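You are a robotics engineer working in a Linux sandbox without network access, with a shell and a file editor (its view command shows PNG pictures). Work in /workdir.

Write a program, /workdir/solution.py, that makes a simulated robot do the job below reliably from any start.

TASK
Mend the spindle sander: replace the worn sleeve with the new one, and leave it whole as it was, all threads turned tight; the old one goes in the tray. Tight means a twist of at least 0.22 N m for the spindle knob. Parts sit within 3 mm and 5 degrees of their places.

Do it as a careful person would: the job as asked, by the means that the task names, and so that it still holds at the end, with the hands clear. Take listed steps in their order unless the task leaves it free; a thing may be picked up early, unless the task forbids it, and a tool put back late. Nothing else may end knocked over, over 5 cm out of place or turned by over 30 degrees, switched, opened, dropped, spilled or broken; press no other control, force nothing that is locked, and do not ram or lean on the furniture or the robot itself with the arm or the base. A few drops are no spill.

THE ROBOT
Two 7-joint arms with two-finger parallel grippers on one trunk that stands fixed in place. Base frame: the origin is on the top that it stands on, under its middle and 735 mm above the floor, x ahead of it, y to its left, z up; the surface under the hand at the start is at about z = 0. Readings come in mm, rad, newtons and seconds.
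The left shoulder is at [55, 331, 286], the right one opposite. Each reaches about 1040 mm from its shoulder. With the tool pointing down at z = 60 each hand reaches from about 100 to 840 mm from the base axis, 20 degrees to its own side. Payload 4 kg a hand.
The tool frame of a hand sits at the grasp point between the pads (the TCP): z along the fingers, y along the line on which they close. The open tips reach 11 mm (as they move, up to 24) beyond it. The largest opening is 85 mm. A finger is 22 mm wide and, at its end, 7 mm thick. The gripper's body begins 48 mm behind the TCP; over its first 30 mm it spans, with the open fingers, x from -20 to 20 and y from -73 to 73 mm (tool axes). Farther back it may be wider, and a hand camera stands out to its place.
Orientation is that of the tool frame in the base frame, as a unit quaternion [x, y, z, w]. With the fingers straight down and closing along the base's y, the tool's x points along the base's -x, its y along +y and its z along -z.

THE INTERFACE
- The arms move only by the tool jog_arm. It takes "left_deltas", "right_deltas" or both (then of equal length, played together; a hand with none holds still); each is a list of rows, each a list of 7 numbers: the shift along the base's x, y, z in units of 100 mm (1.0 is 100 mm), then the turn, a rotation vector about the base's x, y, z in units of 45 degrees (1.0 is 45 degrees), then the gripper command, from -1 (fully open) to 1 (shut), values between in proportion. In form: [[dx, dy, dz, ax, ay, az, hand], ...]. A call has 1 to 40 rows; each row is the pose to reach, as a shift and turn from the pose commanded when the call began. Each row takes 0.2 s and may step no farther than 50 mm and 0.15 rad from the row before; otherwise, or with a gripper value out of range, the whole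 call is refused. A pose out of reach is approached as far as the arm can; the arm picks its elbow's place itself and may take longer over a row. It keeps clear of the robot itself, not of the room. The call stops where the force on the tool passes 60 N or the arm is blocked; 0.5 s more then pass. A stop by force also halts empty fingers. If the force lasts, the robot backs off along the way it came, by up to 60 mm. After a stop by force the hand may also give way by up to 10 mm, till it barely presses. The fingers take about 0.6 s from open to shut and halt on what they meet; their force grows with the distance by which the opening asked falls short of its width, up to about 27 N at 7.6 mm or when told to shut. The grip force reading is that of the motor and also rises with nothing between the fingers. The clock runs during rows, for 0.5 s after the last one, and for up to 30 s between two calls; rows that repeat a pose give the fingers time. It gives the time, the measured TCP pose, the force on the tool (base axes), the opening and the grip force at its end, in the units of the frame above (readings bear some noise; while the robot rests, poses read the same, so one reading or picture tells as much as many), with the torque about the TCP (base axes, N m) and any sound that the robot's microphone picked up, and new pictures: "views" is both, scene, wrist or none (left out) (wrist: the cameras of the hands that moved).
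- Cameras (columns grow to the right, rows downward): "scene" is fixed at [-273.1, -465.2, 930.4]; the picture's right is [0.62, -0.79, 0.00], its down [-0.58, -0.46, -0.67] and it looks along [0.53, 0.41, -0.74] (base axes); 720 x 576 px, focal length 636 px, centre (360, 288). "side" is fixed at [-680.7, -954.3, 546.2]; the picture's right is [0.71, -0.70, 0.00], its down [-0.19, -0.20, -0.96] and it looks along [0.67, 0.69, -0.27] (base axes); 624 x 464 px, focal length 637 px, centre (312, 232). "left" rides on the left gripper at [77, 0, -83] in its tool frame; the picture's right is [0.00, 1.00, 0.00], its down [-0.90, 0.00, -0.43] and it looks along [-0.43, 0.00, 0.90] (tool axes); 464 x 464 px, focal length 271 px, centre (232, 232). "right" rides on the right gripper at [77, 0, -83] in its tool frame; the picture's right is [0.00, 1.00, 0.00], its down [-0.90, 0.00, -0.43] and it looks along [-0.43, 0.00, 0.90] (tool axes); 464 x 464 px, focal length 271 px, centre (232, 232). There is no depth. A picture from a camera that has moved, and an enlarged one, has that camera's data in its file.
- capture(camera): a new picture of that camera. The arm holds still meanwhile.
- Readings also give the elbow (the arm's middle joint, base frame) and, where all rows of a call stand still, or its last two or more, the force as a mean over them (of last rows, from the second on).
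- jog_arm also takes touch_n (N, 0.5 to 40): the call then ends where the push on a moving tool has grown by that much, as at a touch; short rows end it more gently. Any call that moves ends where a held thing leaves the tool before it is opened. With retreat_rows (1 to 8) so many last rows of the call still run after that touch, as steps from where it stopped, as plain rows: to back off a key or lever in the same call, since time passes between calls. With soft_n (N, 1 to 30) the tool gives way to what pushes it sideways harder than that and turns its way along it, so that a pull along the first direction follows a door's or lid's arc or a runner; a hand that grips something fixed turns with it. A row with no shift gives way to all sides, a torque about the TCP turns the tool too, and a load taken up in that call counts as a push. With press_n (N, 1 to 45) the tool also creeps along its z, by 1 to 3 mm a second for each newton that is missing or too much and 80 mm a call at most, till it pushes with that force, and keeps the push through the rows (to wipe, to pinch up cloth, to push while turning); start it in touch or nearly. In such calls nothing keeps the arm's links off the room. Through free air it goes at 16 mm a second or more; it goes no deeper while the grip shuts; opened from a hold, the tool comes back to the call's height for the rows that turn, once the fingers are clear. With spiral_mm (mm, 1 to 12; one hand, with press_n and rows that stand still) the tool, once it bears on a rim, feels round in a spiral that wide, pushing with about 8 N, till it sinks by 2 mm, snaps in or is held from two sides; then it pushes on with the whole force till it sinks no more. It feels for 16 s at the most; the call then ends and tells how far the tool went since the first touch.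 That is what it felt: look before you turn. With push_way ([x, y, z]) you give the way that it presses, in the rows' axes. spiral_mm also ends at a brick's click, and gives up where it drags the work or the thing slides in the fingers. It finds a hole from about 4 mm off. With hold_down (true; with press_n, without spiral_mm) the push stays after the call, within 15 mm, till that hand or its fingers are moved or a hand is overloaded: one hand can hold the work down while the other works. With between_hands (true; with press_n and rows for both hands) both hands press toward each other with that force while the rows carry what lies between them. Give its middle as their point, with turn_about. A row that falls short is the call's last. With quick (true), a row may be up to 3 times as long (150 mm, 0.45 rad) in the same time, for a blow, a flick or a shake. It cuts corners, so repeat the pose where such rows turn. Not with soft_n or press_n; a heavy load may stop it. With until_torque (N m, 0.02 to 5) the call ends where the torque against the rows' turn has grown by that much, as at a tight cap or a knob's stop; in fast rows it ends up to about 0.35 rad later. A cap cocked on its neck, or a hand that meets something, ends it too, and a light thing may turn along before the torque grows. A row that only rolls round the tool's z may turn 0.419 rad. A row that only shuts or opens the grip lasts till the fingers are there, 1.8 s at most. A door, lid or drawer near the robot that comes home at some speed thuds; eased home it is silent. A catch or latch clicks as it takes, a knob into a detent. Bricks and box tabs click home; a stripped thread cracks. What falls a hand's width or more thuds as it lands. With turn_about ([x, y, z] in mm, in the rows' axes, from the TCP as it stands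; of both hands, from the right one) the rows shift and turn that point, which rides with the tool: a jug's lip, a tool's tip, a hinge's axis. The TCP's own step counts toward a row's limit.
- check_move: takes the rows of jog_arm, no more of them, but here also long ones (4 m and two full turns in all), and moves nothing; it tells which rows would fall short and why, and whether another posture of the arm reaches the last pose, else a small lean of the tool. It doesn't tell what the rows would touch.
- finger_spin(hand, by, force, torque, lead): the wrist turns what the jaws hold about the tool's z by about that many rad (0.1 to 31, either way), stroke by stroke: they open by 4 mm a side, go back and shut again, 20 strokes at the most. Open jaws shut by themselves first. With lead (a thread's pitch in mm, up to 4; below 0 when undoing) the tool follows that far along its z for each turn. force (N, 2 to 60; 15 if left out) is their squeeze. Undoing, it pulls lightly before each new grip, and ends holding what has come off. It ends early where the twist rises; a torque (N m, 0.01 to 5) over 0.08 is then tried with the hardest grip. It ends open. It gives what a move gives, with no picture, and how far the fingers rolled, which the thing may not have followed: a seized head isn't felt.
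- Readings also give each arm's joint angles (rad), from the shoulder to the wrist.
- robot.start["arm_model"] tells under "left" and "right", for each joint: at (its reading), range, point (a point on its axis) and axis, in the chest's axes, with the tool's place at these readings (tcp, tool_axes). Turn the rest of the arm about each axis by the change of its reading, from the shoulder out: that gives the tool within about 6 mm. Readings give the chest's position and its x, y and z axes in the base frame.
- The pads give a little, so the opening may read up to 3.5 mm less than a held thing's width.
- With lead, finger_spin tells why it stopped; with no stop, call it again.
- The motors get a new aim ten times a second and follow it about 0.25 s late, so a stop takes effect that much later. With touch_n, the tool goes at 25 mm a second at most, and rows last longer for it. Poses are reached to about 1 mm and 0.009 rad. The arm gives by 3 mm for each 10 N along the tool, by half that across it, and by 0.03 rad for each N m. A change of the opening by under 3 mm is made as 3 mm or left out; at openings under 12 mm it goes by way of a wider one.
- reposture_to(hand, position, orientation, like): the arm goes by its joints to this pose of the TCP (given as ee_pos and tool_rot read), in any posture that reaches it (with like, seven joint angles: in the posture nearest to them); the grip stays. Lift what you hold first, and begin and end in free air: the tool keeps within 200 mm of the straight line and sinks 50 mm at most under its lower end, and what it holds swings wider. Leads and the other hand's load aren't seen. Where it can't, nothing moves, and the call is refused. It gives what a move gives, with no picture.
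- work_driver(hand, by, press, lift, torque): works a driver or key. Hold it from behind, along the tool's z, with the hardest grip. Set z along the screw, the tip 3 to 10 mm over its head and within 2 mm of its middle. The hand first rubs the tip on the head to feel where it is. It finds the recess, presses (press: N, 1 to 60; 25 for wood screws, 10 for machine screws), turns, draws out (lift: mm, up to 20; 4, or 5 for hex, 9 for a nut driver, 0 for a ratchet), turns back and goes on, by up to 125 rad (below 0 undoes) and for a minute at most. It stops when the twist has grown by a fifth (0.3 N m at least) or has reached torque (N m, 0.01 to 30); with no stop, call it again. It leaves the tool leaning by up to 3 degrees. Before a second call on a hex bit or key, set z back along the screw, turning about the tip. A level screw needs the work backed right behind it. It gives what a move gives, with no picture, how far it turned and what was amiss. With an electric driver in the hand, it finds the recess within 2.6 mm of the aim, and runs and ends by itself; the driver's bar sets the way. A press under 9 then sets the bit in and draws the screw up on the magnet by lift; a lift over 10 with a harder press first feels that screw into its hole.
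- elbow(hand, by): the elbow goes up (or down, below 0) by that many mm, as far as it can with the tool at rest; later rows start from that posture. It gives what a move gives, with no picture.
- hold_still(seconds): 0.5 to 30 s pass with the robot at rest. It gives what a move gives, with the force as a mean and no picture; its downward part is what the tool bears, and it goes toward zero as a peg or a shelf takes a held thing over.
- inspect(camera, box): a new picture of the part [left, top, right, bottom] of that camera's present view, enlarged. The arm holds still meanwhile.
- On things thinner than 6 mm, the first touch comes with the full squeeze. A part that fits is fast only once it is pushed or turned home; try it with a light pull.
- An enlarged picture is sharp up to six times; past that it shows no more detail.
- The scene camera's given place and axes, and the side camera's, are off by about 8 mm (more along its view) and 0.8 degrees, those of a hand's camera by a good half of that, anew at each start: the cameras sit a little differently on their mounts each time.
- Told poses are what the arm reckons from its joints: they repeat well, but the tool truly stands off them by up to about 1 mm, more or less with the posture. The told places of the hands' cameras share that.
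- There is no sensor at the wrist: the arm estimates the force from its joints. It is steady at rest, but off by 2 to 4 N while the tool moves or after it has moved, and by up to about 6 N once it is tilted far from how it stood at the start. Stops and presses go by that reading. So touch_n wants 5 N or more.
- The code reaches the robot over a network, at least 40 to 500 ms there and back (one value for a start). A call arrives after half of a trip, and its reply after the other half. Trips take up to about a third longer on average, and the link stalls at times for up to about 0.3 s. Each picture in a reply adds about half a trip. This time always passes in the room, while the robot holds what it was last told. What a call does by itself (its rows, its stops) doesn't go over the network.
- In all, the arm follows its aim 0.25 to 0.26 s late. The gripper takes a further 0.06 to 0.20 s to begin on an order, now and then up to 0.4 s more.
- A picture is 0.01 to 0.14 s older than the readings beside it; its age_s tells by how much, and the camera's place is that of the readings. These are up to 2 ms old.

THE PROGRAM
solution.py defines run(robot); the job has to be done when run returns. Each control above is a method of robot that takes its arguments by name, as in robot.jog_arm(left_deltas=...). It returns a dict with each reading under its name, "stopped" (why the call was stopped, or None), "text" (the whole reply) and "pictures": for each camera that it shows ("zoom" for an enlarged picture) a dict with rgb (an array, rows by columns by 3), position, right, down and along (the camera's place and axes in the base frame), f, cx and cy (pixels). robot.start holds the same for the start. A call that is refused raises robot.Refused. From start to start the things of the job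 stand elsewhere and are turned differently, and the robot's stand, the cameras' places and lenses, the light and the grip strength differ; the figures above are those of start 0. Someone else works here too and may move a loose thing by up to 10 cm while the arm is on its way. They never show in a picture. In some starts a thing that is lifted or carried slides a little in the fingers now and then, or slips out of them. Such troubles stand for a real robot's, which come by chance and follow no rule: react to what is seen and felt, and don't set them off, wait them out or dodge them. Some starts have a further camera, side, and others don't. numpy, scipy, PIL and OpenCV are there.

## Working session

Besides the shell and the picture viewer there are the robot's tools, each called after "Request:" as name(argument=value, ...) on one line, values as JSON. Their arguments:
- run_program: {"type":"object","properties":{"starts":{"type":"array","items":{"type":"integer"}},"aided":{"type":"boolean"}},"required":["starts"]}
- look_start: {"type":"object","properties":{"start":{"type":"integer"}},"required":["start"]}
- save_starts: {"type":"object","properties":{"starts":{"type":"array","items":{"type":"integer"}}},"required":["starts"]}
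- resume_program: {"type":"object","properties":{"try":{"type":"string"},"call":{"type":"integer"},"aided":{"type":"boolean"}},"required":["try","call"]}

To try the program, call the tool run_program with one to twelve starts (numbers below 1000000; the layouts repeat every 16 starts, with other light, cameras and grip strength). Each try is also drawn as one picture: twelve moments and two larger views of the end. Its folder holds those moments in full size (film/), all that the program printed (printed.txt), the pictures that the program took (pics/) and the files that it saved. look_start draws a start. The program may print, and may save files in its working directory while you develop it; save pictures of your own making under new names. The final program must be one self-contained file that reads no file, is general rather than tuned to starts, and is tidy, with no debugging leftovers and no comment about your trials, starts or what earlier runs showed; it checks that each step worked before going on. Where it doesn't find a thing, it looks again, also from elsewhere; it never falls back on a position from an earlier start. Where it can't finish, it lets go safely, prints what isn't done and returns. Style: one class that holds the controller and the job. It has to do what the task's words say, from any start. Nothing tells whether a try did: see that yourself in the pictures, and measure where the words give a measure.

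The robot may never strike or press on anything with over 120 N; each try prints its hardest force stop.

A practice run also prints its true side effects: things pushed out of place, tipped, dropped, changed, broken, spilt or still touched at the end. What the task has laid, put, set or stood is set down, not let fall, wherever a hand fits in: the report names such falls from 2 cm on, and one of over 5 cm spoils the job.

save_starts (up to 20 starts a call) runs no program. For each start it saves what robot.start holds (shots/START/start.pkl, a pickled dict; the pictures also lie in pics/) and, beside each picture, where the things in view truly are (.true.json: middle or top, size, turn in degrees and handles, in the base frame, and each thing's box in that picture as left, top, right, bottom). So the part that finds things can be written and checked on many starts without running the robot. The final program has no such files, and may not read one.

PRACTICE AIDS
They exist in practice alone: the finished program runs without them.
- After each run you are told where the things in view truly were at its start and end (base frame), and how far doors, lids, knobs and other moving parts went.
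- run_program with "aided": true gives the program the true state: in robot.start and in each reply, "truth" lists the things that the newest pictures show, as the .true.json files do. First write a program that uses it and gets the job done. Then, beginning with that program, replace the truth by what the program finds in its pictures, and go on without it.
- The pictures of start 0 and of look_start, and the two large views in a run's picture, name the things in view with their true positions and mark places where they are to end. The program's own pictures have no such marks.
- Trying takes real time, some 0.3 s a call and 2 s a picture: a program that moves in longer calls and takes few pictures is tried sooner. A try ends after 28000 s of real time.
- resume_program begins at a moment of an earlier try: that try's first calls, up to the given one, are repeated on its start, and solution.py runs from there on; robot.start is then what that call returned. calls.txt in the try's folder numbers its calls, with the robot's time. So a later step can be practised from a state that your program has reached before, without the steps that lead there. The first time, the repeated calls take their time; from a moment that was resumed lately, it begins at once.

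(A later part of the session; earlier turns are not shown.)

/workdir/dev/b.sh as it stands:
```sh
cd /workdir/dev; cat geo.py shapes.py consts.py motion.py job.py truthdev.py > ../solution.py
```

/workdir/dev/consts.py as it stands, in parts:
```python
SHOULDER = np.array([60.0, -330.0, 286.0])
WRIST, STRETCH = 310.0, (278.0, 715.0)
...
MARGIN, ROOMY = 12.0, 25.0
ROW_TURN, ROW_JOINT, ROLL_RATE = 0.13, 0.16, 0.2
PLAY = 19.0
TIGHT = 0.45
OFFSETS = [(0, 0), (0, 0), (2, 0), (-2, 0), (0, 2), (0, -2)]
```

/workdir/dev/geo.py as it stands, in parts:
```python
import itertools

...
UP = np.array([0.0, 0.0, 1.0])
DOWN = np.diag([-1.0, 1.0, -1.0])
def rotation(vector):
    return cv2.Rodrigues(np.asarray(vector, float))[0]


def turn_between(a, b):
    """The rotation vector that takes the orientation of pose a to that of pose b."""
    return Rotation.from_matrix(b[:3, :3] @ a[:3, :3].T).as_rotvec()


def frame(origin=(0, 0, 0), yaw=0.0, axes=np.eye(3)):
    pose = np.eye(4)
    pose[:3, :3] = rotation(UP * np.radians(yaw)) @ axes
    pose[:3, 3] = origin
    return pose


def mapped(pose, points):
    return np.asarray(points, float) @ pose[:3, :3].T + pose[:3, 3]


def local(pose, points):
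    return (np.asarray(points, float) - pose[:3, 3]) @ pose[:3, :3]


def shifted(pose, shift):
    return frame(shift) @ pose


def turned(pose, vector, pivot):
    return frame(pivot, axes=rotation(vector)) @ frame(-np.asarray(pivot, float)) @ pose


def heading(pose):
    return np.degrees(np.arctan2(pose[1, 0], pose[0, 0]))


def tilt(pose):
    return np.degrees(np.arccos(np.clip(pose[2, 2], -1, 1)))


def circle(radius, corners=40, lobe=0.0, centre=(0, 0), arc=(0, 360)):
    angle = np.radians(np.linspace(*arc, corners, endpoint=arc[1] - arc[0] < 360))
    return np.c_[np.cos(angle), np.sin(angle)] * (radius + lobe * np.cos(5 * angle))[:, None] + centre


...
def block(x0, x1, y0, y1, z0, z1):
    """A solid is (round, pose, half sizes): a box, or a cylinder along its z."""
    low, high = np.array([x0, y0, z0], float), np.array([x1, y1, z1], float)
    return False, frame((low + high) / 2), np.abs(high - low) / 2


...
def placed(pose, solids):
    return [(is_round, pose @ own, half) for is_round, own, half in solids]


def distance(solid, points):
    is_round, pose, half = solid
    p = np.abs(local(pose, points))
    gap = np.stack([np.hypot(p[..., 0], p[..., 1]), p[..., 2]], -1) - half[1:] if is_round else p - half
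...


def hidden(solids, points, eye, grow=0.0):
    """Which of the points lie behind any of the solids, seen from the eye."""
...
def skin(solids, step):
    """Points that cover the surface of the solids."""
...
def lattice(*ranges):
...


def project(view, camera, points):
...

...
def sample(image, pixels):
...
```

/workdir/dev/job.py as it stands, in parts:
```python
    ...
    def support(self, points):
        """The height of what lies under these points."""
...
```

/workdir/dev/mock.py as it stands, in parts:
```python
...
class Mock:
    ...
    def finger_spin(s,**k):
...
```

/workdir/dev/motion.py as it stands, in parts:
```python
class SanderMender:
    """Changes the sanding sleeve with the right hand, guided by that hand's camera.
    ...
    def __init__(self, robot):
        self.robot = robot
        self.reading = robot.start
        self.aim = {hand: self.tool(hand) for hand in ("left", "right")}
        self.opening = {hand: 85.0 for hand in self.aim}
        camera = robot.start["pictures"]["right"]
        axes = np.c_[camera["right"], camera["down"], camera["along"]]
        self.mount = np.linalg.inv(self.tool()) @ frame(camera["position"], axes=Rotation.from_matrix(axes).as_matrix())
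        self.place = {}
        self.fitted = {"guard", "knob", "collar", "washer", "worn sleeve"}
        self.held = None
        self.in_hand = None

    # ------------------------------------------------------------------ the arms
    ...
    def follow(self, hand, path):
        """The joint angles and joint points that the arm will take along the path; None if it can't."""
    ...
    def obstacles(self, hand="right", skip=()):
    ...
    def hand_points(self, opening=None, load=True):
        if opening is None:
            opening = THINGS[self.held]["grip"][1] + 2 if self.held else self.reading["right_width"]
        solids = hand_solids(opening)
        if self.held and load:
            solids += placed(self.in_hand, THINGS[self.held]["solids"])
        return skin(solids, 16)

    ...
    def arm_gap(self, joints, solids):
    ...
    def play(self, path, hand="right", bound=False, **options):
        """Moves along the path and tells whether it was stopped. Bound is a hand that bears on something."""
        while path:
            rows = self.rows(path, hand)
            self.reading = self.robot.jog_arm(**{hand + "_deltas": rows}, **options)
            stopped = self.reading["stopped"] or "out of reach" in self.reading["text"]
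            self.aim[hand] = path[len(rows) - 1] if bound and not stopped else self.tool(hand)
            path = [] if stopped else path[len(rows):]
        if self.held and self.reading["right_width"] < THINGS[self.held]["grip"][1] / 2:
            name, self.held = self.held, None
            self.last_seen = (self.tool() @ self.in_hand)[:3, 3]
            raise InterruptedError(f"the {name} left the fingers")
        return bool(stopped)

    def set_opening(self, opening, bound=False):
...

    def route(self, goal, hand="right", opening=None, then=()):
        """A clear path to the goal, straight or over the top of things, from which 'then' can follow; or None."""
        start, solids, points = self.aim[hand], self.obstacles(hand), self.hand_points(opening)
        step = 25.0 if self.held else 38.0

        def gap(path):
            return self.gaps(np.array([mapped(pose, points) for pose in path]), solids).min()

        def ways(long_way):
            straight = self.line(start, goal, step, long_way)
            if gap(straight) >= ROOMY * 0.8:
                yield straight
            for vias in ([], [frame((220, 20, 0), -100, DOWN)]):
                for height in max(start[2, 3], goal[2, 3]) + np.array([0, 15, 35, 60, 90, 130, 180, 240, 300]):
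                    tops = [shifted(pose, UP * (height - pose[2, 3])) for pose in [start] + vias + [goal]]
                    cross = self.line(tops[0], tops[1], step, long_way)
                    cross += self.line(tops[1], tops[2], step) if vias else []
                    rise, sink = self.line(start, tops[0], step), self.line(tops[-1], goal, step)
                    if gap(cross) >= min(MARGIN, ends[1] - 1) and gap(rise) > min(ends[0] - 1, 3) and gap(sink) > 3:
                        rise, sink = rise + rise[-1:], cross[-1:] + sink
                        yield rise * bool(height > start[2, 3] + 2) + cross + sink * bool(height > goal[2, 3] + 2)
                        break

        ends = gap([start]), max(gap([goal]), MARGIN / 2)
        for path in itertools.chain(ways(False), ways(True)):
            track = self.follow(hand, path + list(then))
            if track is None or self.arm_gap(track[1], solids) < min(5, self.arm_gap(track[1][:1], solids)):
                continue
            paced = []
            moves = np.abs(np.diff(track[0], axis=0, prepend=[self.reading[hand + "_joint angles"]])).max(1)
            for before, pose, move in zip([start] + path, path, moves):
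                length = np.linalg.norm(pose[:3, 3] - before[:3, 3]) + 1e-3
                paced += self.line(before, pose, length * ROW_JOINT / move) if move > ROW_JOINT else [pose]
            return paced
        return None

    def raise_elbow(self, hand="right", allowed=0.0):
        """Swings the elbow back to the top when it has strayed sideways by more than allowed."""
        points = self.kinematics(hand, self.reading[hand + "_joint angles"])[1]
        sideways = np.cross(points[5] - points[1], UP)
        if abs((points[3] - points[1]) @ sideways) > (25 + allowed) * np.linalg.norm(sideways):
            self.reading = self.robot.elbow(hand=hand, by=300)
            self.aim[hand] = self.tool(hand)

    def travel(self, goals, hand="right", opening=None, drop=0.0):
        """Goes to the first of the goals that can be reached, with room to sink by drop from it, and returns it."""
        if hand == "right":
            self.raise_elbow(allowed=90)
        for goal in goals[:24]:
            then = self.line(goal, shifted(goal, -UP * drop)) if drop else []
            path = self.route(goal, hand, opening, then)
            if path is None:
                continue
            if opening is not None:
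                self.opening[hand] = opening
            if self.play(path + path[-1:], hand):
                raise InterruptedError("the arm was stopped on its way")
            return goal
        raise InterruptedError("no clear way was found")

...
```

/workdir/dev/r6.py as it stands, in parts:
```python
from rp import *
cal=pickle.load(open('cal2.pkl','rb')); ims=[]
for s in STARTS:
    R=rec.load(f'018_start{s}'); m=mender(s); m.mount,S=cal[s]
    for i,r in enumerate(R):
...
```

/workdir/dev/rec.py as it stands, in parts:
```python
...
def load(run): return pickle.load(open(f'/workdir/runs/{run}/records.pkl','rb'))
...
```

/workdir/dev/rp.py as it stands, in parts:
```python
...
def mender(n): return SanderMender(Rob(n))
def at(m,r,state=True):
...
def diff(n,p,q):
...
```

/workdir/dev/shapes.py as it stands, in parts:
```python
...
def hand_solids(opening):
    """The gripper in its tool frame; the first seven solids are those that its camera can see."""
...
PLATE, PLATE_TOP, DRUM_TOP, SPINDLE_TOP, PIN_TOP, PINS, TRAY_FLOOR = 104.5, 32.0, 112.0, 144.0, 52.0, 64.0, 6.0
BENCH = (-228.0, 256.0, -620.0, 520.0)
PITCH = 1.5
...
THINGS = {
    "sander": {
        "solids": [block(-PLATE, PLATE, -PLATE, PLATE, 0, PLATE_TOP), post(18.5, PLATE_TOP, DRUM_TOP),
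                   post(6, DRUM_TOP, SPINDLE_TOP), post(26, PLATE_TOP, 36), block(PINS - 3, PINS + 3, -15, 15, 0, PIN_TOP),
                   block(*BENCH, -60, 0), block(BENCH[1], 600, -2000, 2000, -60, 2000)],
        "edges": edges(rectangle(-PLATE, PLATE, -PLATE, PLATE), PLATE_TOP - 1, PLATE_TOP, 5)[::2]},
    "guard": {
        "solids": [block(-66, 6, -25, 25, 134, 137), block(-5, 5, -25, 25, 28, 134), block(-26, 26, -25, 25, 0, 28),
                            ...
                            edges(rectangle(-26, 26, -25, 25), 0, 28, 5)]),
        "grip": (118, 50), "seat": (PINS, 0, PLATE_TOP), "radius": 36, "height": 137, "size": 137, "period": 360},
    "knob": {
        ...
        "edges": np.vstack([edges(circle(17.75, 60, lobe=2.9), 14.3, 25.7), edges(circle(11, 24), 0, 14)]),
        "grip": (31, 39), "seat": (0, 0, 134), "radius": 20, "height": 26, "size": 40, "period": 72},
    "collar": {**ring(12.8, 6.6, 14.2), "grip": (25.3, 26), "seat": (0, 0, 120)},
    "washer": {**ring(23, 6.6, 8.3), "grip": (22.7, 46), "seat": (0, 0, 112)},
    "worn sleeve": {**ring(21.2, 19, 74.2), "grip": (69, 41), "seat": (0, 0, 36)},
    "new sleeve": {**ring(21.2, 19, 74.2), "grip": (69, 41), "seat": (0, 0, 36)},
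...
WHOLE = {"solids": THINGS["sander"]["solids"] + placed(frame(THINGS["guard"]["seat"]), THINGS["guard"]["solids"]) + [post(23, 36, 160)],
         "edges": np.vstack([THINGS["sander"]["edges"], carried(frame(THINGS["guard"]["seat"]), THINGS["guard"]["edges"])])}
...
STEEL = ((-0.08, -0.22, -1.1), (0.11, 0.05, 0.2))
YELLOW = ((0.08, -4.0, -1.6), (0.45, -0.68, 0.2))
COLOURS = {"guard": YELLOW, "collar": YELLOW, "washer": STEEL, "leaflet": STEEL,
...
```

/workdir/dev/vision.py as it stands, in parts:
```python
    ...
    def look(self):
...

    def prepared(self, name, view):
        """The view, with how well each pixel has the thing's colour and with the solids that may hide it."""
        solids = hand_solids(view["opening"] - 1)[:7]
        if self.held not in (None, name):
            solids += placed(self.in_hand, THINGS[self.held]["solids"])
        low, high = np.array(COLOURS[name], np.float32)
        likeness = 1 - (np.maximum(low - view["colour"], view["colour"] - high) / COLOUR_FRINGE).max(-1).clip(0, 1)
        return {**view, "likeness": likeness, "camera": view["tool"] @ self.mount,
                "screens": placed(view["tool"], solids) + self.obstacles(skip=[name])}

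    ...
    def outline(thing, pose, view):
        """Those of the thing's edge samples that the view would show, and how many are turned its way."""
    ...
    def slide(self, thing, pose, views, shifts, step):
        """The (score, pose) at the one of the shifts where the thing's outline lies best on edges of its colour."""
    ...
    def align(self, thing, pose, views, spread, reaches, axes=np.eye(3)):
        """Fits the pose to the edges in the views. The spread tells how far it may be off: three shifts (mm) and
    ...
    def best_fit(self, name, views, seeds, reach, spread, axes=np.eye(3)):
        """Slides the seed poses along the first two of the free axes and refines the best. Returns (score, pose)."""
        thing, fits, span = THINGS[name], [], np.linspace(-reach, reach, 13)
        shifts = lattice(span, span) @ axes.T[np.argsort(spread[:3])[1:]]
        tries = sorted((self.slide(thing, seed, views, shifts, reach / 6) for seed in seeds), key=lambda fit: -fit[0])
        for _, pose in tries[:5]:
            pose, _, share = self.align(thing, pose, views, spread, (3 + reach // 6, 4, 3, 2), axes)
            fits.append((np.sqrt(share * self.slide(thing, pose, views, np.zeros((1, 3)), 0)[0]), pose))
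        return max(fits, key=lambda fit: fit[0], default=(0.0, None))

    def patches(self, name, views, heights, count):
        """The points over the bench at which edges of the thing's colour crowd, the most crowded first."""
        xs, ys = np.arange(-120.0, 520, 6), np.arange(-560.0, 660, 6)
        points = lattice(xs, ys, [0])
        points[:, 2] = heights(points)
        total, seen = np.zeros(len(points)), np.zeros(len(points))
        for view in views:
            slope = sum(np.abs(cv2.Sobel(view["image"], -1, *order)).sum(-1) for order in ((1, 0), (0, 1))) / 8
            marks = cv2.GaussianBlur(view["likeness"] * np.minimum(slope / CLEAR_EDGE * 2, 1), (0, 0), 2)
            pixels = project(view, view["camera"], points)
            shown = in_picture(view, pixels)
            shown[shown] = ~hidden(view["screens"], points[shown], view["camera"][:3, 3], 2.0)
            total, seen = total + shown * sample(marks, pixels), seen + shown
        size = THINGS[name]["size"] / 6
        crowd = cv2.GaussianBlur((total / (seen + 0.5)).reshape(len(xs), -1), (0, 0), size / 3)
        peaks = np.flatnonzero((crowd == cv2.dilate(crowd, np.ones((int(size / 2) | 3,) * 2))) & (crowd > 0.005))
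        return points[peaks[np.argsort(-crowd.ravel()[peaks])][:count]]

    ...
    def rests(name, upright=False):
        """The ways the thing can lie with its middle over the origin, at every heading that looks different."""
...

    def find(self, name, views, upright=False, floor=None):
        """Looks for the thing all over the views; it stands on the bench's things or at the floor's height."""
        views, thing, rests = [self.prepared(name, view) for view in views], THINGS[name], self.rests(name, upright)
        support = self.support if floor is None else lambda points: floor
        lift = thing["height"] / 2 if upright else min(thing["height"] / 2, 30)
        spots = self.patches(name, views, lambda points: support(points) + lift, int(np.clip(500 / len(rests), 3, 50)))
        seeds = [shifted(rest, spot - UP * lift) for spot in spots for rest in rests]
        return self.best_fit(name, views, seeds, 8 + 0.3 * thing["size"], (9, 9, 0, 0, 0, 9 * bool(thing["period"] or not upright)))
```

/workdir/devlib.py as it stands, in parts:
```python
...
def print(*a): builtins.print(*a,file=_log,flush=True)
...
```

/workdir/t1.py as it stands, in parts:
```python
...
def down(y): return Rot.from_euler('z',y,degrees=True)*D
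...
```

View /workdir/pics/a.png

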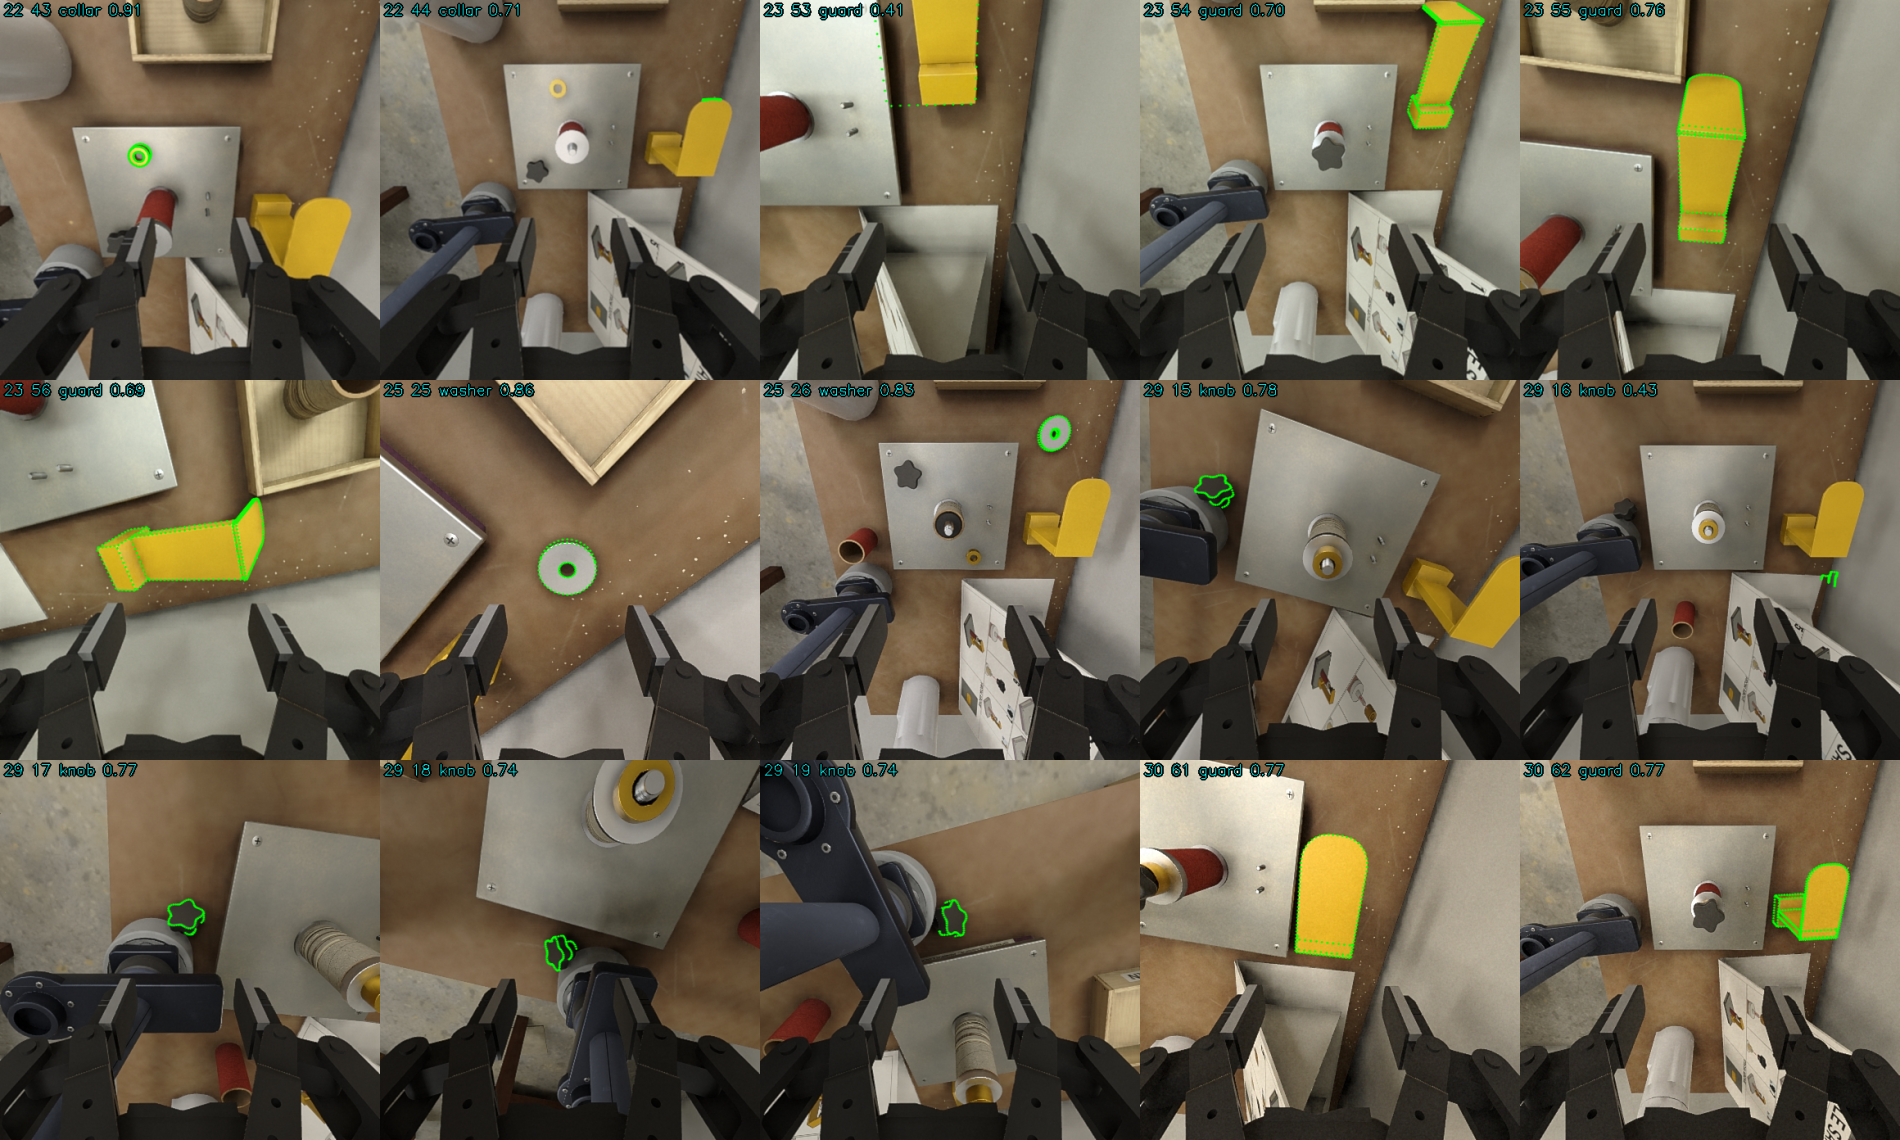

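```bash
cd /workdir/dev; cat > r7.py <<'E'
from rp import *
cal=pickle.load(open('cal2.pkl','rb')); ims=[]
s,i,n=22,44,'collar'
R=rec.load(f'018_start{s}'); m=mender(s); m.mount,S=cal[s]; r=R[i]
v=at(m,r); m.place.pop(n,None); sc,p=m.find(n,[v]); pv=m.prepared(n,v)
rows,f=m.outline(THINGS[n],p,pv); print(sc,len(rows),f,m.slide(THINGS[n],p,[pv],np.zeros((1,3)),0)[0])
T=frame((173,205,32)); print(m.best_fit(n,[pv],[T],9,(6,6,0,0,0,0))[0])
print(m.patches(n,[pv],lambda q:m.support(q)+7,20))
px=project(pv,pv['camera'],mapped(T,[(10,0,14)]))[0].astype(int); print(pv['colour'][px[1],px[0]])
s,i,n=29,16,'knob'
R=rec.load(f'018_start{s}'); m=mender(s); m.mount,S=cal[s]; r=R[i]
v=at(m,r); m.place.pop(n,None); pv=m.prepared(n,v); print(m.patches(n,[pv],lambda q:m.support(q)+13,20), len(m.rests('knob')), len(m.rests('guard')), len(m.rests('collar')))
E
python3 r7.py
```

```text
0.706036853444444 48 93 0.8027123559879351
0.682453607565127
[[324. 106.   7.]
 [348. 112.   7.]
 [318.  76.   7.]
 [402. 154.   7.]
 [342.  46.   7.]
 [420.  10.   7.]
 [432. 160.   7.]
 [384.  16.   7.]]
[ 0.13 -0.6  -0.24]
[[ -84. -152.   13.]
 [ 252.  -74.   45.]
 [-120. -116.   13.]
 [ 450.  118.   13.]
 [ 456.  160.   13.]
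 [ 420. -116.   13.]
 [  48.   58.   13.]
 [ 174. -404.   13.]
 [ 258.   34.   45.]
 [-120.   28.   13.]
 [ -84.   70.   13.]
 [ 222.   34.   45.]
 [  84.  -44.   45.]
 [  90. -290.   13.]
 [ 204. -212.   13.]
 [  96.  130.   45.]
 [ 138.  142.   45.]
 [ 186.  136.   45.]
 [ -24.  154.   13.]
 [ 234.  130.   45.]] 80 266 10
```

```bash
cd /workdir; tail -30 solution.py | cut -c1-220; ls runs | tail -8; cat runs/025*/log.txt 2>/dev/null | cut -c1-170 | tail -20; python3 - <<'E'
import pickle,numpy as np,glob
from scipy.spatial.transform import Rotation as R
for n in list(range(40))+[100,101,102,103]:
    s=pickle.load(open(f'shots/{n}/start.pkl','rb'))
    if n<16 and n not in(0,1): continue
    o=[]
    for h in('right','left'):
        M=R.from_quat(s[h+'_tool_rot']).as_matrix()@np.diag([-1,1,-1])
        o+=[np.round(s[h+'_ee_pos']).astype(int).tolist(),round(np.degrees(np.arctan2(M[1,0],M[0,0]))),round(np.degrees(np.arccos(min(1,M[2,2])))),np.round(s[h+'_elbow']).astype(int).tolist()]
    print(n,*o)
E
```

```text
    def roll(s,h,ang,dz=0,pre=None,post=None,g=None,rs=0.2,tag='',**kw):
        p0,R0=s.cmd[h]; a=np.radians(ang); n=int(abs(a)/rs)+1
        if g is not None: s.g[h]=g
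        rows=[[0,0,0,0,0,0,s.g[h]]]*(pre or 0)
        rows+=[[0,0,dz*(i+1)/n/100,0,0,a*(i+1)/n/(np.pi/4),s.g[h]] for i in range(n)]
        rows+=[rows[-1]]*(post or 0)
        r=s.upd(s.r.jog_arm(**{h+'_deltas':[[float(x) for x in q] for q in rows]},**kw))
        s.cmd[h]=(p0+[0,0,dz],Rot.from_rotvec([0,0,a])*R0)
        s.show(h,tag)
        if r['stopped'] or any(k in kw for k in('press_n','soft_n')): s.sync(h)
        return r
def run(robot):
    d=Dev(robot); h='right'; d.g[h]=1
    x=186; y=132 if d.pos(h)[1]>100 else 32
    R0=d.cmd[h][1]
    def begin(a=0):
        d.move(h,pos=[x,y,188],R=Rot.from_euler('z',a,degrees=True)*R0,step=15,hold=1,tag='-')
        return d.move(h,pos=[x,y,172],step=2,touch_n=7,tag='a touch')['stopped']
    def rows(rs,tag,**k):
        d.upd(d.r.jog_arm(right_deltas=[[float(v) for v in (r[0]/100,r[1]/100,r[2]/100,0,0,r[3]/45,1)] for r in rs],**k)); d.show(h,'a '+tag); d.sync(h)
    def on():
        d.move(h,d=[0,0,-20],step=3,touch_n=7,tag='a on')
    for rad in (1.5,3):
        if begin():
            rows([(rad*np.cos(t),rad*np.sin(t),-2,0) for t in np.arange(16)*np.pi/4]+[(0,0,-2,0)],f'circle{rad}'); on()
    if begin():
        rows([(0,0,-2,a) for a in (0,5,10,15,20,15,10,5,0,-5,-10,-15,-20,-15,-10,-5,0)],'twist'); on()
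    if begin():
        rows([(0,0,0,0)]*2,'spiral',press_n=8,spiral_mm=3,push_way=[0,0,-1])
    d.move(h,pos=[x,y,200],step=15,tag='-')
018_start33
019_start25
020_start25
021_start21
022_start25
023_start21
024_start21
025_start25
- t=348.4 p=[185.8, 132.9, 188.0] e=[-0.2, 0.9, 0.0] re=-0.0 F=[-1.2, -0.3, 0.1] Tz=0.12 w=40.1 gf=39.6 elx=89 []
a touch t=351.1 p=[185.7, 132.4, 178.1] e=[-0.3, 0.4, 6.1] re=-0.0 F=[-0.6, 1.4, 0.3] Tz=-0.02 w=40.1 gf=39.6 elx=91 ['stopped in row 9 (right hand): TOUCH']
a circle1.5 t=355.2 p=[186.1, 132.7, 177.9] e=[0.4, 0.3, -0.2] re=-0.0 F=[-1.8, -0.1, 4.7] Tz=-0.1 w=40.1 gf=39.6 elx=91 []
a on t=356.6 p=[186.4, 132.6, 177.8] e=[0.3, -0.1, 19.9] re=0.0 F=[-1.6, 0.0, 0.3] Tz=-0.11 w=40.1 gf=39.8 elx=92 ['stopped in row 3 (right hand): TOUCH']
- t=357.7 p=[185.8, 132.0, 187.7] e=[-0.2, 0.0, -0.3] re=-0.0 F=[-2.0, -1.7, -2.2] Tz=-0.11 w=40.1 gf=39.2 elx=91 []
a touch t=360.0 p=[185.7, 132.4, 178.1] e=[-0.3, 0.4, 6.1] re=-0.0 F=[-0.5, 0.3, 2.1] Tz=-0.07 w=40.1 gf=39.1 elx=92 ['stopped in row 8 (right hand): TOUCH']
a circle3 t=364.2 p=[185.9, 132.2, 178.2] e=[0.2, -0.2, 0.1] re=0.1 F=[-0.4, 0.0, 4.0] Tz=0.16 w=40.1 gf=38.7 elx=94 []
a on t=365.5 p=[186.1, 132.2, 177.7] e=[0.2, 0.0, 19.5] re=0.0 F=[-1.7, 0.3, -0.5] Tz=0.16 w=40.8 gf=40.7 elx=95 ['stopped in row 3 (right hand): TOUCH']
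- t=366.7 p=[185.6, 131.6, 188.8] e=[-0.4, -0.4, 0.8] re=0.1 F=[-2.1, 0.1, 0.1] Tz=0.04 w=40.8 gf=41.3 elx=92 []
a touch t=369.3 p=[185.7, 132.4, 172.3] e=[-0.3, 0.4, 0.3] re=0.1 F=[-2.0, 2.0, 1.7] Tz=0.04 w=40.8 gf=40.6 elx=95 []
- t=370.6 p=[185.8, 131.5, 188.2] e=[-0.2, -0.5, 0.2] re=0.1 F=[-1.3, 0.3, -1.3] Tz=0.0 w=40.8 gf=40.7 elx=93 []
a touch t=373.2 p=[185.9, 131.9, 172.2] e=[-0.1, -0.1, 0.2] re=0.1 F=[-0.3, -0.8, -0.8] Tz=0.19 w=40.8 gf=41.3 elx=95 []
- t=374.3 p=[185.7, 132.3, 200.5] e=[-0.3, 0.3, 0.5] re=0.1 F=[-2.4, 0.9, 0.8] Tz=-0.02 w=40.8 gf=40.5 elx=94 []
0 [376, -20, 316] 0 0 [161, -243, 685] [308, 341, 427] 0 0 [26, 211, 688]
1 [373, -46, 315] 0 0 [159, -267, 690] [403, 364, 404] 0 0 [133, 516, 656]
16 [376, -18, 403] 0 0 [156, -242, 686] [402, 366, 407] 0 0 [116, 490, 671]
17 [376, -10, 378] 0 0 [158, -237, 684] [404, 363, 336] 0 0 [227, 606, 556]
18 [369, 68, 444] 0 0 [189, -169, 653] [325, 489, 384] 0 0 [52, 332, 707]
19 [376, 20, 316] 0 0 [114, -150, 662] [317, 333, 399] 0 0 [19, 233, 693]
20 [373, -43, 352] 0 0 [147, -260, 692] [359, 287, 384] 0 0 [90, 448, 689]
21 [376, 14, 315] 0 0 [170, -218, 676] [398, 370, 430] 0 0 [89, 323, 706]
22 [374, 39, 373] 0 0 [171, -201, 671] [392, 489, 391] 0 0 [120, 331, 702]
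23 [375, 29, 315] 0 0 [171, -206, 672] [407, 424, 355] 0 0 [117, 306, 702]
24 [374, -42, 368] 0 0 [148, -260, 691] [361, 285, 346] 0 0 [76, 409, 699]
25 [374, 42, 367] 0 0 [172, -199, 670] [381, 499, 361] 0 0 [109, 342, 704]
26 [375, 32, 386] 0 0 [169, -206, 673] [307, 448, 434] 0 0 [27, 310, 705]
27 [374, 41, 376] 0 0 [172, -199, 670] [389, 472, 373] 0 0 [104, 340, 704]
28 [372, 55, 344] 0 0 [175, -190, 666] [397, 485, 356] 0 0 [120, 342, 702]
29 [372, -58, 407] 0 0 [140, -269, 694] [397, 372, 348] 0 0 [109, 499, 668]
30 [374, -43, 417] 0 0 [143, -254, 691] [388, 381, 423] 0 0 [110, 511, 663]
31 [372, 52, 315] 0 0 [177, -191, 665] [420, 571, 349] 0 0 [190, 357, 685]
32 [376, -11, 367] 0 0 [159, -238, 684] [415, 352, 354] 0 0 [105, 315, 704]
33 [376, 6, 315] 0 0 [170, -224, 678] [348, 301, 357] 0 0 [163, 58, 590]
34 [375, 24, 315] 0 0 [133, -172, 669] [410, 475, 366] 0 0 [133, 329, 700]
35 [371, 64, 429] 0 0 [186, -177, 657] [416, 487, 362] 0 0 [149, 323, 697]
36 [373, -46, 315] 0 0 [159, -267, 690] [361, 285, 365] 0 0 [211, 552, 610]
37 [375, -36, 356] 0 0 [150, -254, 690] [344, 304, 398] 0 0 [64, 445, 691]
38 [375, 26, 315] 0 0 [150, -188, 671] [410, 576, 353] 0 0 [175, 367, 689]
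39 [375, 32, 360] 0 0 [171, -206, 672] [329, 432, 436] 0 0 [38, 323, 706]
100 [376, -1, 315] 0 0 [164, -228, 681] [326, 324, 430] 0 0 [103, 528, 655]
101 [376, -15, 344] 0 0 [157, -240, 685] [405, 363, 387] 0 0 [118, 489, 671]
102 [376, 20, 373] 0 0 [114, -153, 664] [305, 450, 408] 0 0 [34, 291, 704]
103 [371, 62, 315] 0 0 [179, -184, 662] [411, 474, 396] 0 0 [125, 343, 701]
```

```bash
cd /workdir; grep -l "elb" runs/*/log.txt | head -30; grep -h " elb" runs/01[3-7]*/log.txt | cut -c1-260 | head -20; cat runs/018_start33/log.txt | cut -c1-200 | head -20; python3 - <<'E'
import pickle,numpy as np
for n in(0,33,17,36,20):
    s=pickle.load(open(f'shots/{n}/start.pkl','rb')); print(n,s['left_joint angles'],s['right_joint angles'])
print(s['arm_model']['left']['range'])
E
```

```text
runs/017_start0/log.txt
runs/018_start20/log.txt
runs/018_start22/log.txt
runs/018_start24/log.txt
runs/018_start25/log.txt
runs/018_start26/log.txt
runs/018_start27/log.txt
runs/018_start28/log.txt
runs/018_start29/log.txt
runs/018_start30/log.txt
SURVEY
INTERRUPTED in survey no clear way was found
Traceback (most recent call last):
  File "solution.py", line 870, in run
    try: m.run(); log('DONE'); m.snap('end')
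         ~~~~~^^
  File "solution.py", line 761, in run
    self.survey()
    ~~~~~~~~~~~^^
  File "solution.py", line 864, in g
    try: return f(s, *a, **k)
                ~^^^^^^^^^^^^
  File "solution.py", line 808, in survey
    s.travel([frame((260, 50, 400), 0, DOWN)]); s.snap('survey')
    ~~~~~~~~^^^^^^^^^^^^^^^^^^^^^^^^^^^^^^^^^^
  File "solution.py", line 419, in travel
    raise InterruptedError("no clear way was found")
InterruptedError: no clear way was found

FAILED InterruptedError('no clear way was found')
0 [-1.349, -0.286, -0.881, 1.593, -0.223, 1.728, -2.686] [0.75, 0.325, -0.03, 1.438, 0.01, 1.379, 2.358]
33 [-1.962, -0.749, -0.99, 1.728, -0.63, 1.827, -2.203] [0.803, 0.37, -0.017, 1.372, 0.007, 1.4, 2.321]
17 [-0.984, 0.887, -1.995, 1.648, 0.824, 1.843, 2.217] [0.799, 0.328, 0.016, 1.232, -0.005, 1.581, 2.356]
36 [-0.922, 0.705, -1.997, 1.667, 0.648, 1.768, 2.096] [0.613, 0.284, -0.162, 1.501, 0.047, 1.361, 2.363]
20 [1.738, -0.307, 1.232, 1.667, 0.29, 1.58, 2.623] [0.726, 0.269, -0.014, 1.398, 0.002, 1.475, 2.4]
[[-3.05433, 3.05433], [-2.19911, 2.19911], [-3.05433, 3.05433], [0.03491, 2.53073], [-3.05433, 3.05433], [-2.04204, 2.04204], [-3.05433, 3.05433]]
```

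```bash
cd /workdir/dev; mkdir -p old; cp motion.py job.py vision.py truthdev.py consts.py shapes.py mock.py old/
python3 - <<'E'
import re
s=open('motion.py').read()
def rep(a,b):
    global s
    assert s.count(a)==1,(s.count(a),a); s=s.replace(a,b)
rep('''        self.held = None
        self.in_hand = None
''','''        self.held = self.in_hand = self.span = None
        self.last_seen = {}
''')
rep('''THINGS[self.held]["grip"][1] + 2 if self.held else''','''self.span + 2 if self.held else''')
rep('''        if self.held and self.reading["right_width"] < THINGS[self.held]["grip"][1] / 2:
            name, self.held = self.held, None
            self.last_seen = (self.tool() @ self.in_hand)[:3, 3]
''','''        if self.held and (self.reading["right_width"] < self.span / 2 or "left the tool" in self.reading["text"]):
            name, self.held = self.held, None
            self.last_seen[name] = (self.tool() @ self.in_hand)[:3, 3]
''')
a=s.index('    def route('); b=s.index('    def raise_elbow')
s=s[:a]+'''    def route(self, goal, hand="right", opening=None, then=()):
        """A clear path to the goal, straight or over the top of things, from which 'then' can follow; or None."""
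        start, solids, points = self.aim[hand], self.obstacles(hand), self.hand_points(opening)
        step = 25.0 if self.held else 38.0

        def gap(path):
            return self.gaps(np.array([mapped(pose, points) for pose in path]), solids).min()

        def over_the_top(foot, vias, long_way):
            for height in max(foot[2, 3], goal[2, 3]) + np.array([0, 15, 35, 60, 90, 130, 180, 240, 300]):
                tops = [shifted(pose, UP * (height - pose[2, 3])) for pose in [foot] + vias + [goal]]
                rise, sink = self.line(foot, tops[0], step / 2), self.line(tops[-1], goal, step / 2)
                if gap(rise) < tight or gap(sink) < 3:
                    break
                cross = self.line(tops[0], tops[1], step, long_way) + (self.line(tops[1], tops[2], step) if vias else [])
                if gap(cross) >= min(MARGIN, max(gap([goal]) - 1, MARGIN / 2)):
                    rise, sink = rise[::-2][::-1] + rise[-1:], cross[-1:] + sink[::-2][::-1]
                    yield rise * bool(height > foot[2, 3] + 2) + cross + sink * bool(height > goal[2, 3] + 2)
                    break

        def ways():
            for long_way in (False, True):
                straight = self.line(start, goal, step, long_way)
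                if gap(straight) >= ROOMY * 0.8:
                    yield straight
                for vias in ([], [frame(CROSSING, -100, DOWN)]):
                    yield from over_the_top(start, vias, long_way)
            if hemmed_in:
                for shift in np.vstack([circle(35, 8), circle(70, 8)]):
                    aside = self.line(start, shifted(start, (*shift, 8)), 12)
                    if gap(aside) > tight:
                        yield from (aside + path for path in over_the_top(aside[-1], [], False))

        tight = min(gap([start]) - 1, 3)
        column = self.line(start, shifted(start, UP * max(CROSSING[2] - start[2, 3], 1)), step / 2)
        hemmed_in = gap(column) < tight or self.follow(hand, column) is None
        for path in ways():
            track = self.follow(hand, path + list(then))
            if track is None or self.arm_gap(track[1], solids) < min(5, self.arm_gap(track[1][:1], solids) - 1):
                continue
            paced = []
            moves = np.abs(np.diff(track[0], axis=0, prepend=[self.reading[hand + "_joint angles"]])).max(1)
            for before, pose, move in zip([start] + path, path, moves):
                length = np.linalg.norm(pose[:3, 3] - before[:3, 3]) + 1e-3
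                paced += self.line(before, pose, length * ROW_JOINT / move) if move > ROW_JOINT else [pose]
            return paced
        return None

'''+s[b:]
a=s.index('    def travel(')
s=s[:a]+'''    def travel(self, goals, hand="right", opening=None, lead_in=None):
        """Goes to the first of the goals that can be reached and returns it, or None. With lead_in, which gives
        for a goal the shift to the pose before it, the hand stops there and has a way in and up again."""
        if hand == "right":
            self.raise_elbow(allowed=90)
        for goal in goals[:60]:
            stop, then = goal, []
            if lead_in:
                stop = shifted(goal, lead_in(goal))
                then = self.line(stop, goal) + self.line(goal, shifted(goal, 110 * UP))
            path = self.route(stop, hand, opening, then)
            if path is None:
                continue
            if opening is not None:
                self.opening[hand] = opening
            if self.play(path + path[-1:], hand):
                raise InterruptedError("the arm was stopped on its way")
            return goal
        return None

    def nudge(self, goal):
        self.play(self.line(self.aim["right"], goal, 15) + [goal])

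    def rise(self, height):
        aim = self.aim["right"]
        self.play(self.line(aim, shifted(aim, UP * height), 12))

    def withdraw(self, height):
        """Takes the hand up, straight or back along its fingers, as far as that way is clear."""
        aim, points, solids = self.aim["right"], self.hand_points(), self.obstacles()
        paths = []
        for way in (UP, -aim[:3, 2]):
            path = self.line(aim, shifted(aim, way * height / max(way[2], 0.7)), 12)
            gaps = self.gaps(np.array([mapped(pose, points) for pose in [aim] + path]), solids)
            paths.append(path[:int(np.cumprod(gaps[1:] > min(gaps[0] - 2, 2)).sum())])
        self.play(max(paths, key=lambda path: path[-1][2, 3] // 10 if path else -np.inf))

    def sink(self, goal, careful=(), way=UP):
        """Feels its way in to the goal, slowly near the careful heights. Tells whether it touched."""
        left, path = (self.aim["right"] - goal)[:3, 3] @ way, []
        while left > 0:
            left = max(left - (2 if any(-5 < goal[2, 3] + left - mark < 9 for mark in careful) else 5), 0)
            path.append(shifted(goal, way * left))
        return self.play(path or [goal], touch_n=TOUCH)

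    def crowding(self, poses, opening=None, skip=()):
        """For each tool pose a cost that grows as the hand's room there shrinks; it is endless where there is none."""
        points, solids, poses = self.hand_points(opening, load=False), self.obstacles(skip=skip), np.array(poses)
        stretch = np.linalg.norm(poses[:, :3, 3] - WRIST * poses[:, :3, 2] - SHOULDER, axis=1)
        clouds = points @ poses[:, :3, :3].transpose(0, 2, 1) + poses[:, None, :3, 3]
        fits = (stretch > STRETCH[0]) & (stretch < STRETCH[1]) & (self.gaps(clouds + 3 * UP, solids) > 2.5)
        near, far = ([self.gaps(clouds[fits] + height * UP, solids) for height in heights] for heights in ((10, 20), (45, 70, 95, 120)))
        costs = np.where(fits, np.maximum(STRETCH[0] + 30 - stretch, 0), np.inf)
        costs[fits] += 2 * (2 * ROOMY - np.sum(near, 0)) + 60 * (np.min(far, 0) < 6)
        return costs

    def ranked(self, options, opening=None, skip=()):
        """The tool poses of (cost, pose) options at which the hand has room, the best first."""
        if not options:
            return []
        costs, poses = zip(*options)
        costs = costs + self.crowding(poses, opening, skip) + [self.roll_cost(pose) for pose in poses]
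        return [poses[i] for i in np.argsort(costs) if costs[i] < np.inf]

    @staticmethod
    def roll_cost(pose):
        """Rolls near the middle of the wrist's range are the cheapest."""
        off = abs((heading(pose[:3, :3] @ DOWN) + 97 + 180) % 360 - 180)
        return off / 12 + max(off - 140, 0) / 2
'''
open('motion.py','w').write(s)

s=open('vision.py').read()
a=s.index('    def find(')
s=s[:a]+'''    def find(self, name, views, upright=False):
        """Looks for the thing all over the views, and on its seat. Returns (score, pose)."""
        views, thing, rests = [self.prepared(name, view) for view in views], THINGS[name], self.rests(name, upright)
        lift = thing["height"] / 2 if upright else min(thing["height"] / 2, 30)
        spots = self.patches(name, views, lift, int(np.clip(1100 / len(rests), 4, 30 - 20 * upright)))
        seeds = [shifted(rest, spot - UP * lift) for spot in spots for rest in rests]
        if "seat" in thing and not upright:
            seeds += [self.seat(name) @ frame(UP * height, yaw) for height in (0, thing["entry"] - thing["seat"][2])
                      for yaw in range(0, 72 if name == "knob" else 1, 18)]
        return self.best_fit(name, views, seeds, 8 + 0.3 * thing["size"], (9, 9, 0, 0, 0, 9 * bool(thing["period"] or not upright)))

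    def view_from(self, goals):
        """The view from the first of the goals that can be reached, as a list of one, or of none."""
        return [] if self.travel(goals) is None else [self.look()]

    def viewpoints(self, point, clear, unlike=None):
        """Tool poses more than clear over the point from which it is in sight; unlike is a pose to differ from."""
        solids, options = self.obstacles(), []
        for yaw, height, back in lattice(range(0, 360, 30), (0, 50, 110, 180), (15, 70)):
            pose = frame(point + UP * (clear + height), yaw, DOWN) @ frame((-back, 0, 0))
            if unlike is None or pose[:3, 0] @ unlike[:3, 0] < 0.55:
                screened = hidden(solids, point + np.c_[circle(15, 6), np.full(6, 8)], (pose @ self.mount)[:3, 3], 2.0).mean()
                options.append(((height + back) / 5 + 150 * screened, pose))
        return self.ranked(options)

    def lookouts(self, ring):
        """The views from those of the lookouts round the sander that can be reached, one by one."""
        for point, yaw in ring:
            yield from self.view_from([self.place["sander"] @ frame(np.add(point, UP * up), yaw, DOWN) for up in (0, 50)])

    def survey(self):
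        """Finds the sander, measures how the camera sits on the hand, and finds the things around."""
        for point in FIRST_LOOKS:
            self.park_left()
            views = self.view_from([frame(point, 0, DOWN)])
            score, guard = self.find("guard", views, upright=True)
            if score > SEEN:
                break
        else:
            raise RuntimeError("the sander is nowhere to be seen")
        self.place_sander(guard @ np.linalg.inv(frame(THINGS["guard"]["seat"])))
        self.find_leaflet(views)
        for view in self.lookouts(RING):
            views.append(view)
            self.place = {name: pose for name, pose in self.place.items() if name == "leaflet"} | {"sander": self.place["sander"]}
            sander = self.place.pop("sander")
            sander, self.mount, share = self.align(WHOLE, sander, [self.prepared("guard", view) for view in views],
                                                   (9, 9, 0, 0, 0, 3, 5, 5, 5, 0.5, 0.5, 0.5), (14, 10, 6, 3, 2))
            self.place_sander(sander)
        if len(views) < 3 or share < SEEN:
            raise RuntimeError("the sander can't be made out")
        self.find_leaflet(views)
        for name in ("tray", "new sleeve"):
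            score, pose = self.find(name, views, upright=True)
            if score > SEEN:
                self.place[name] = pose
        for name in ("tray", "new sleeve"):
            self.locate(name)

    def place_sander(self, pose):
        self.place["sander"] = pose
        self.place.update({name: self.seat(name) for name in self.fitted})

    def find_leaflet(self, views):
        seeds = [self.place["sander"] @ frame(spot) for spot in lattice(range(-60, 200, 80), range(-480, 481, 80), [0]) if abs(spot[1]) > 200]
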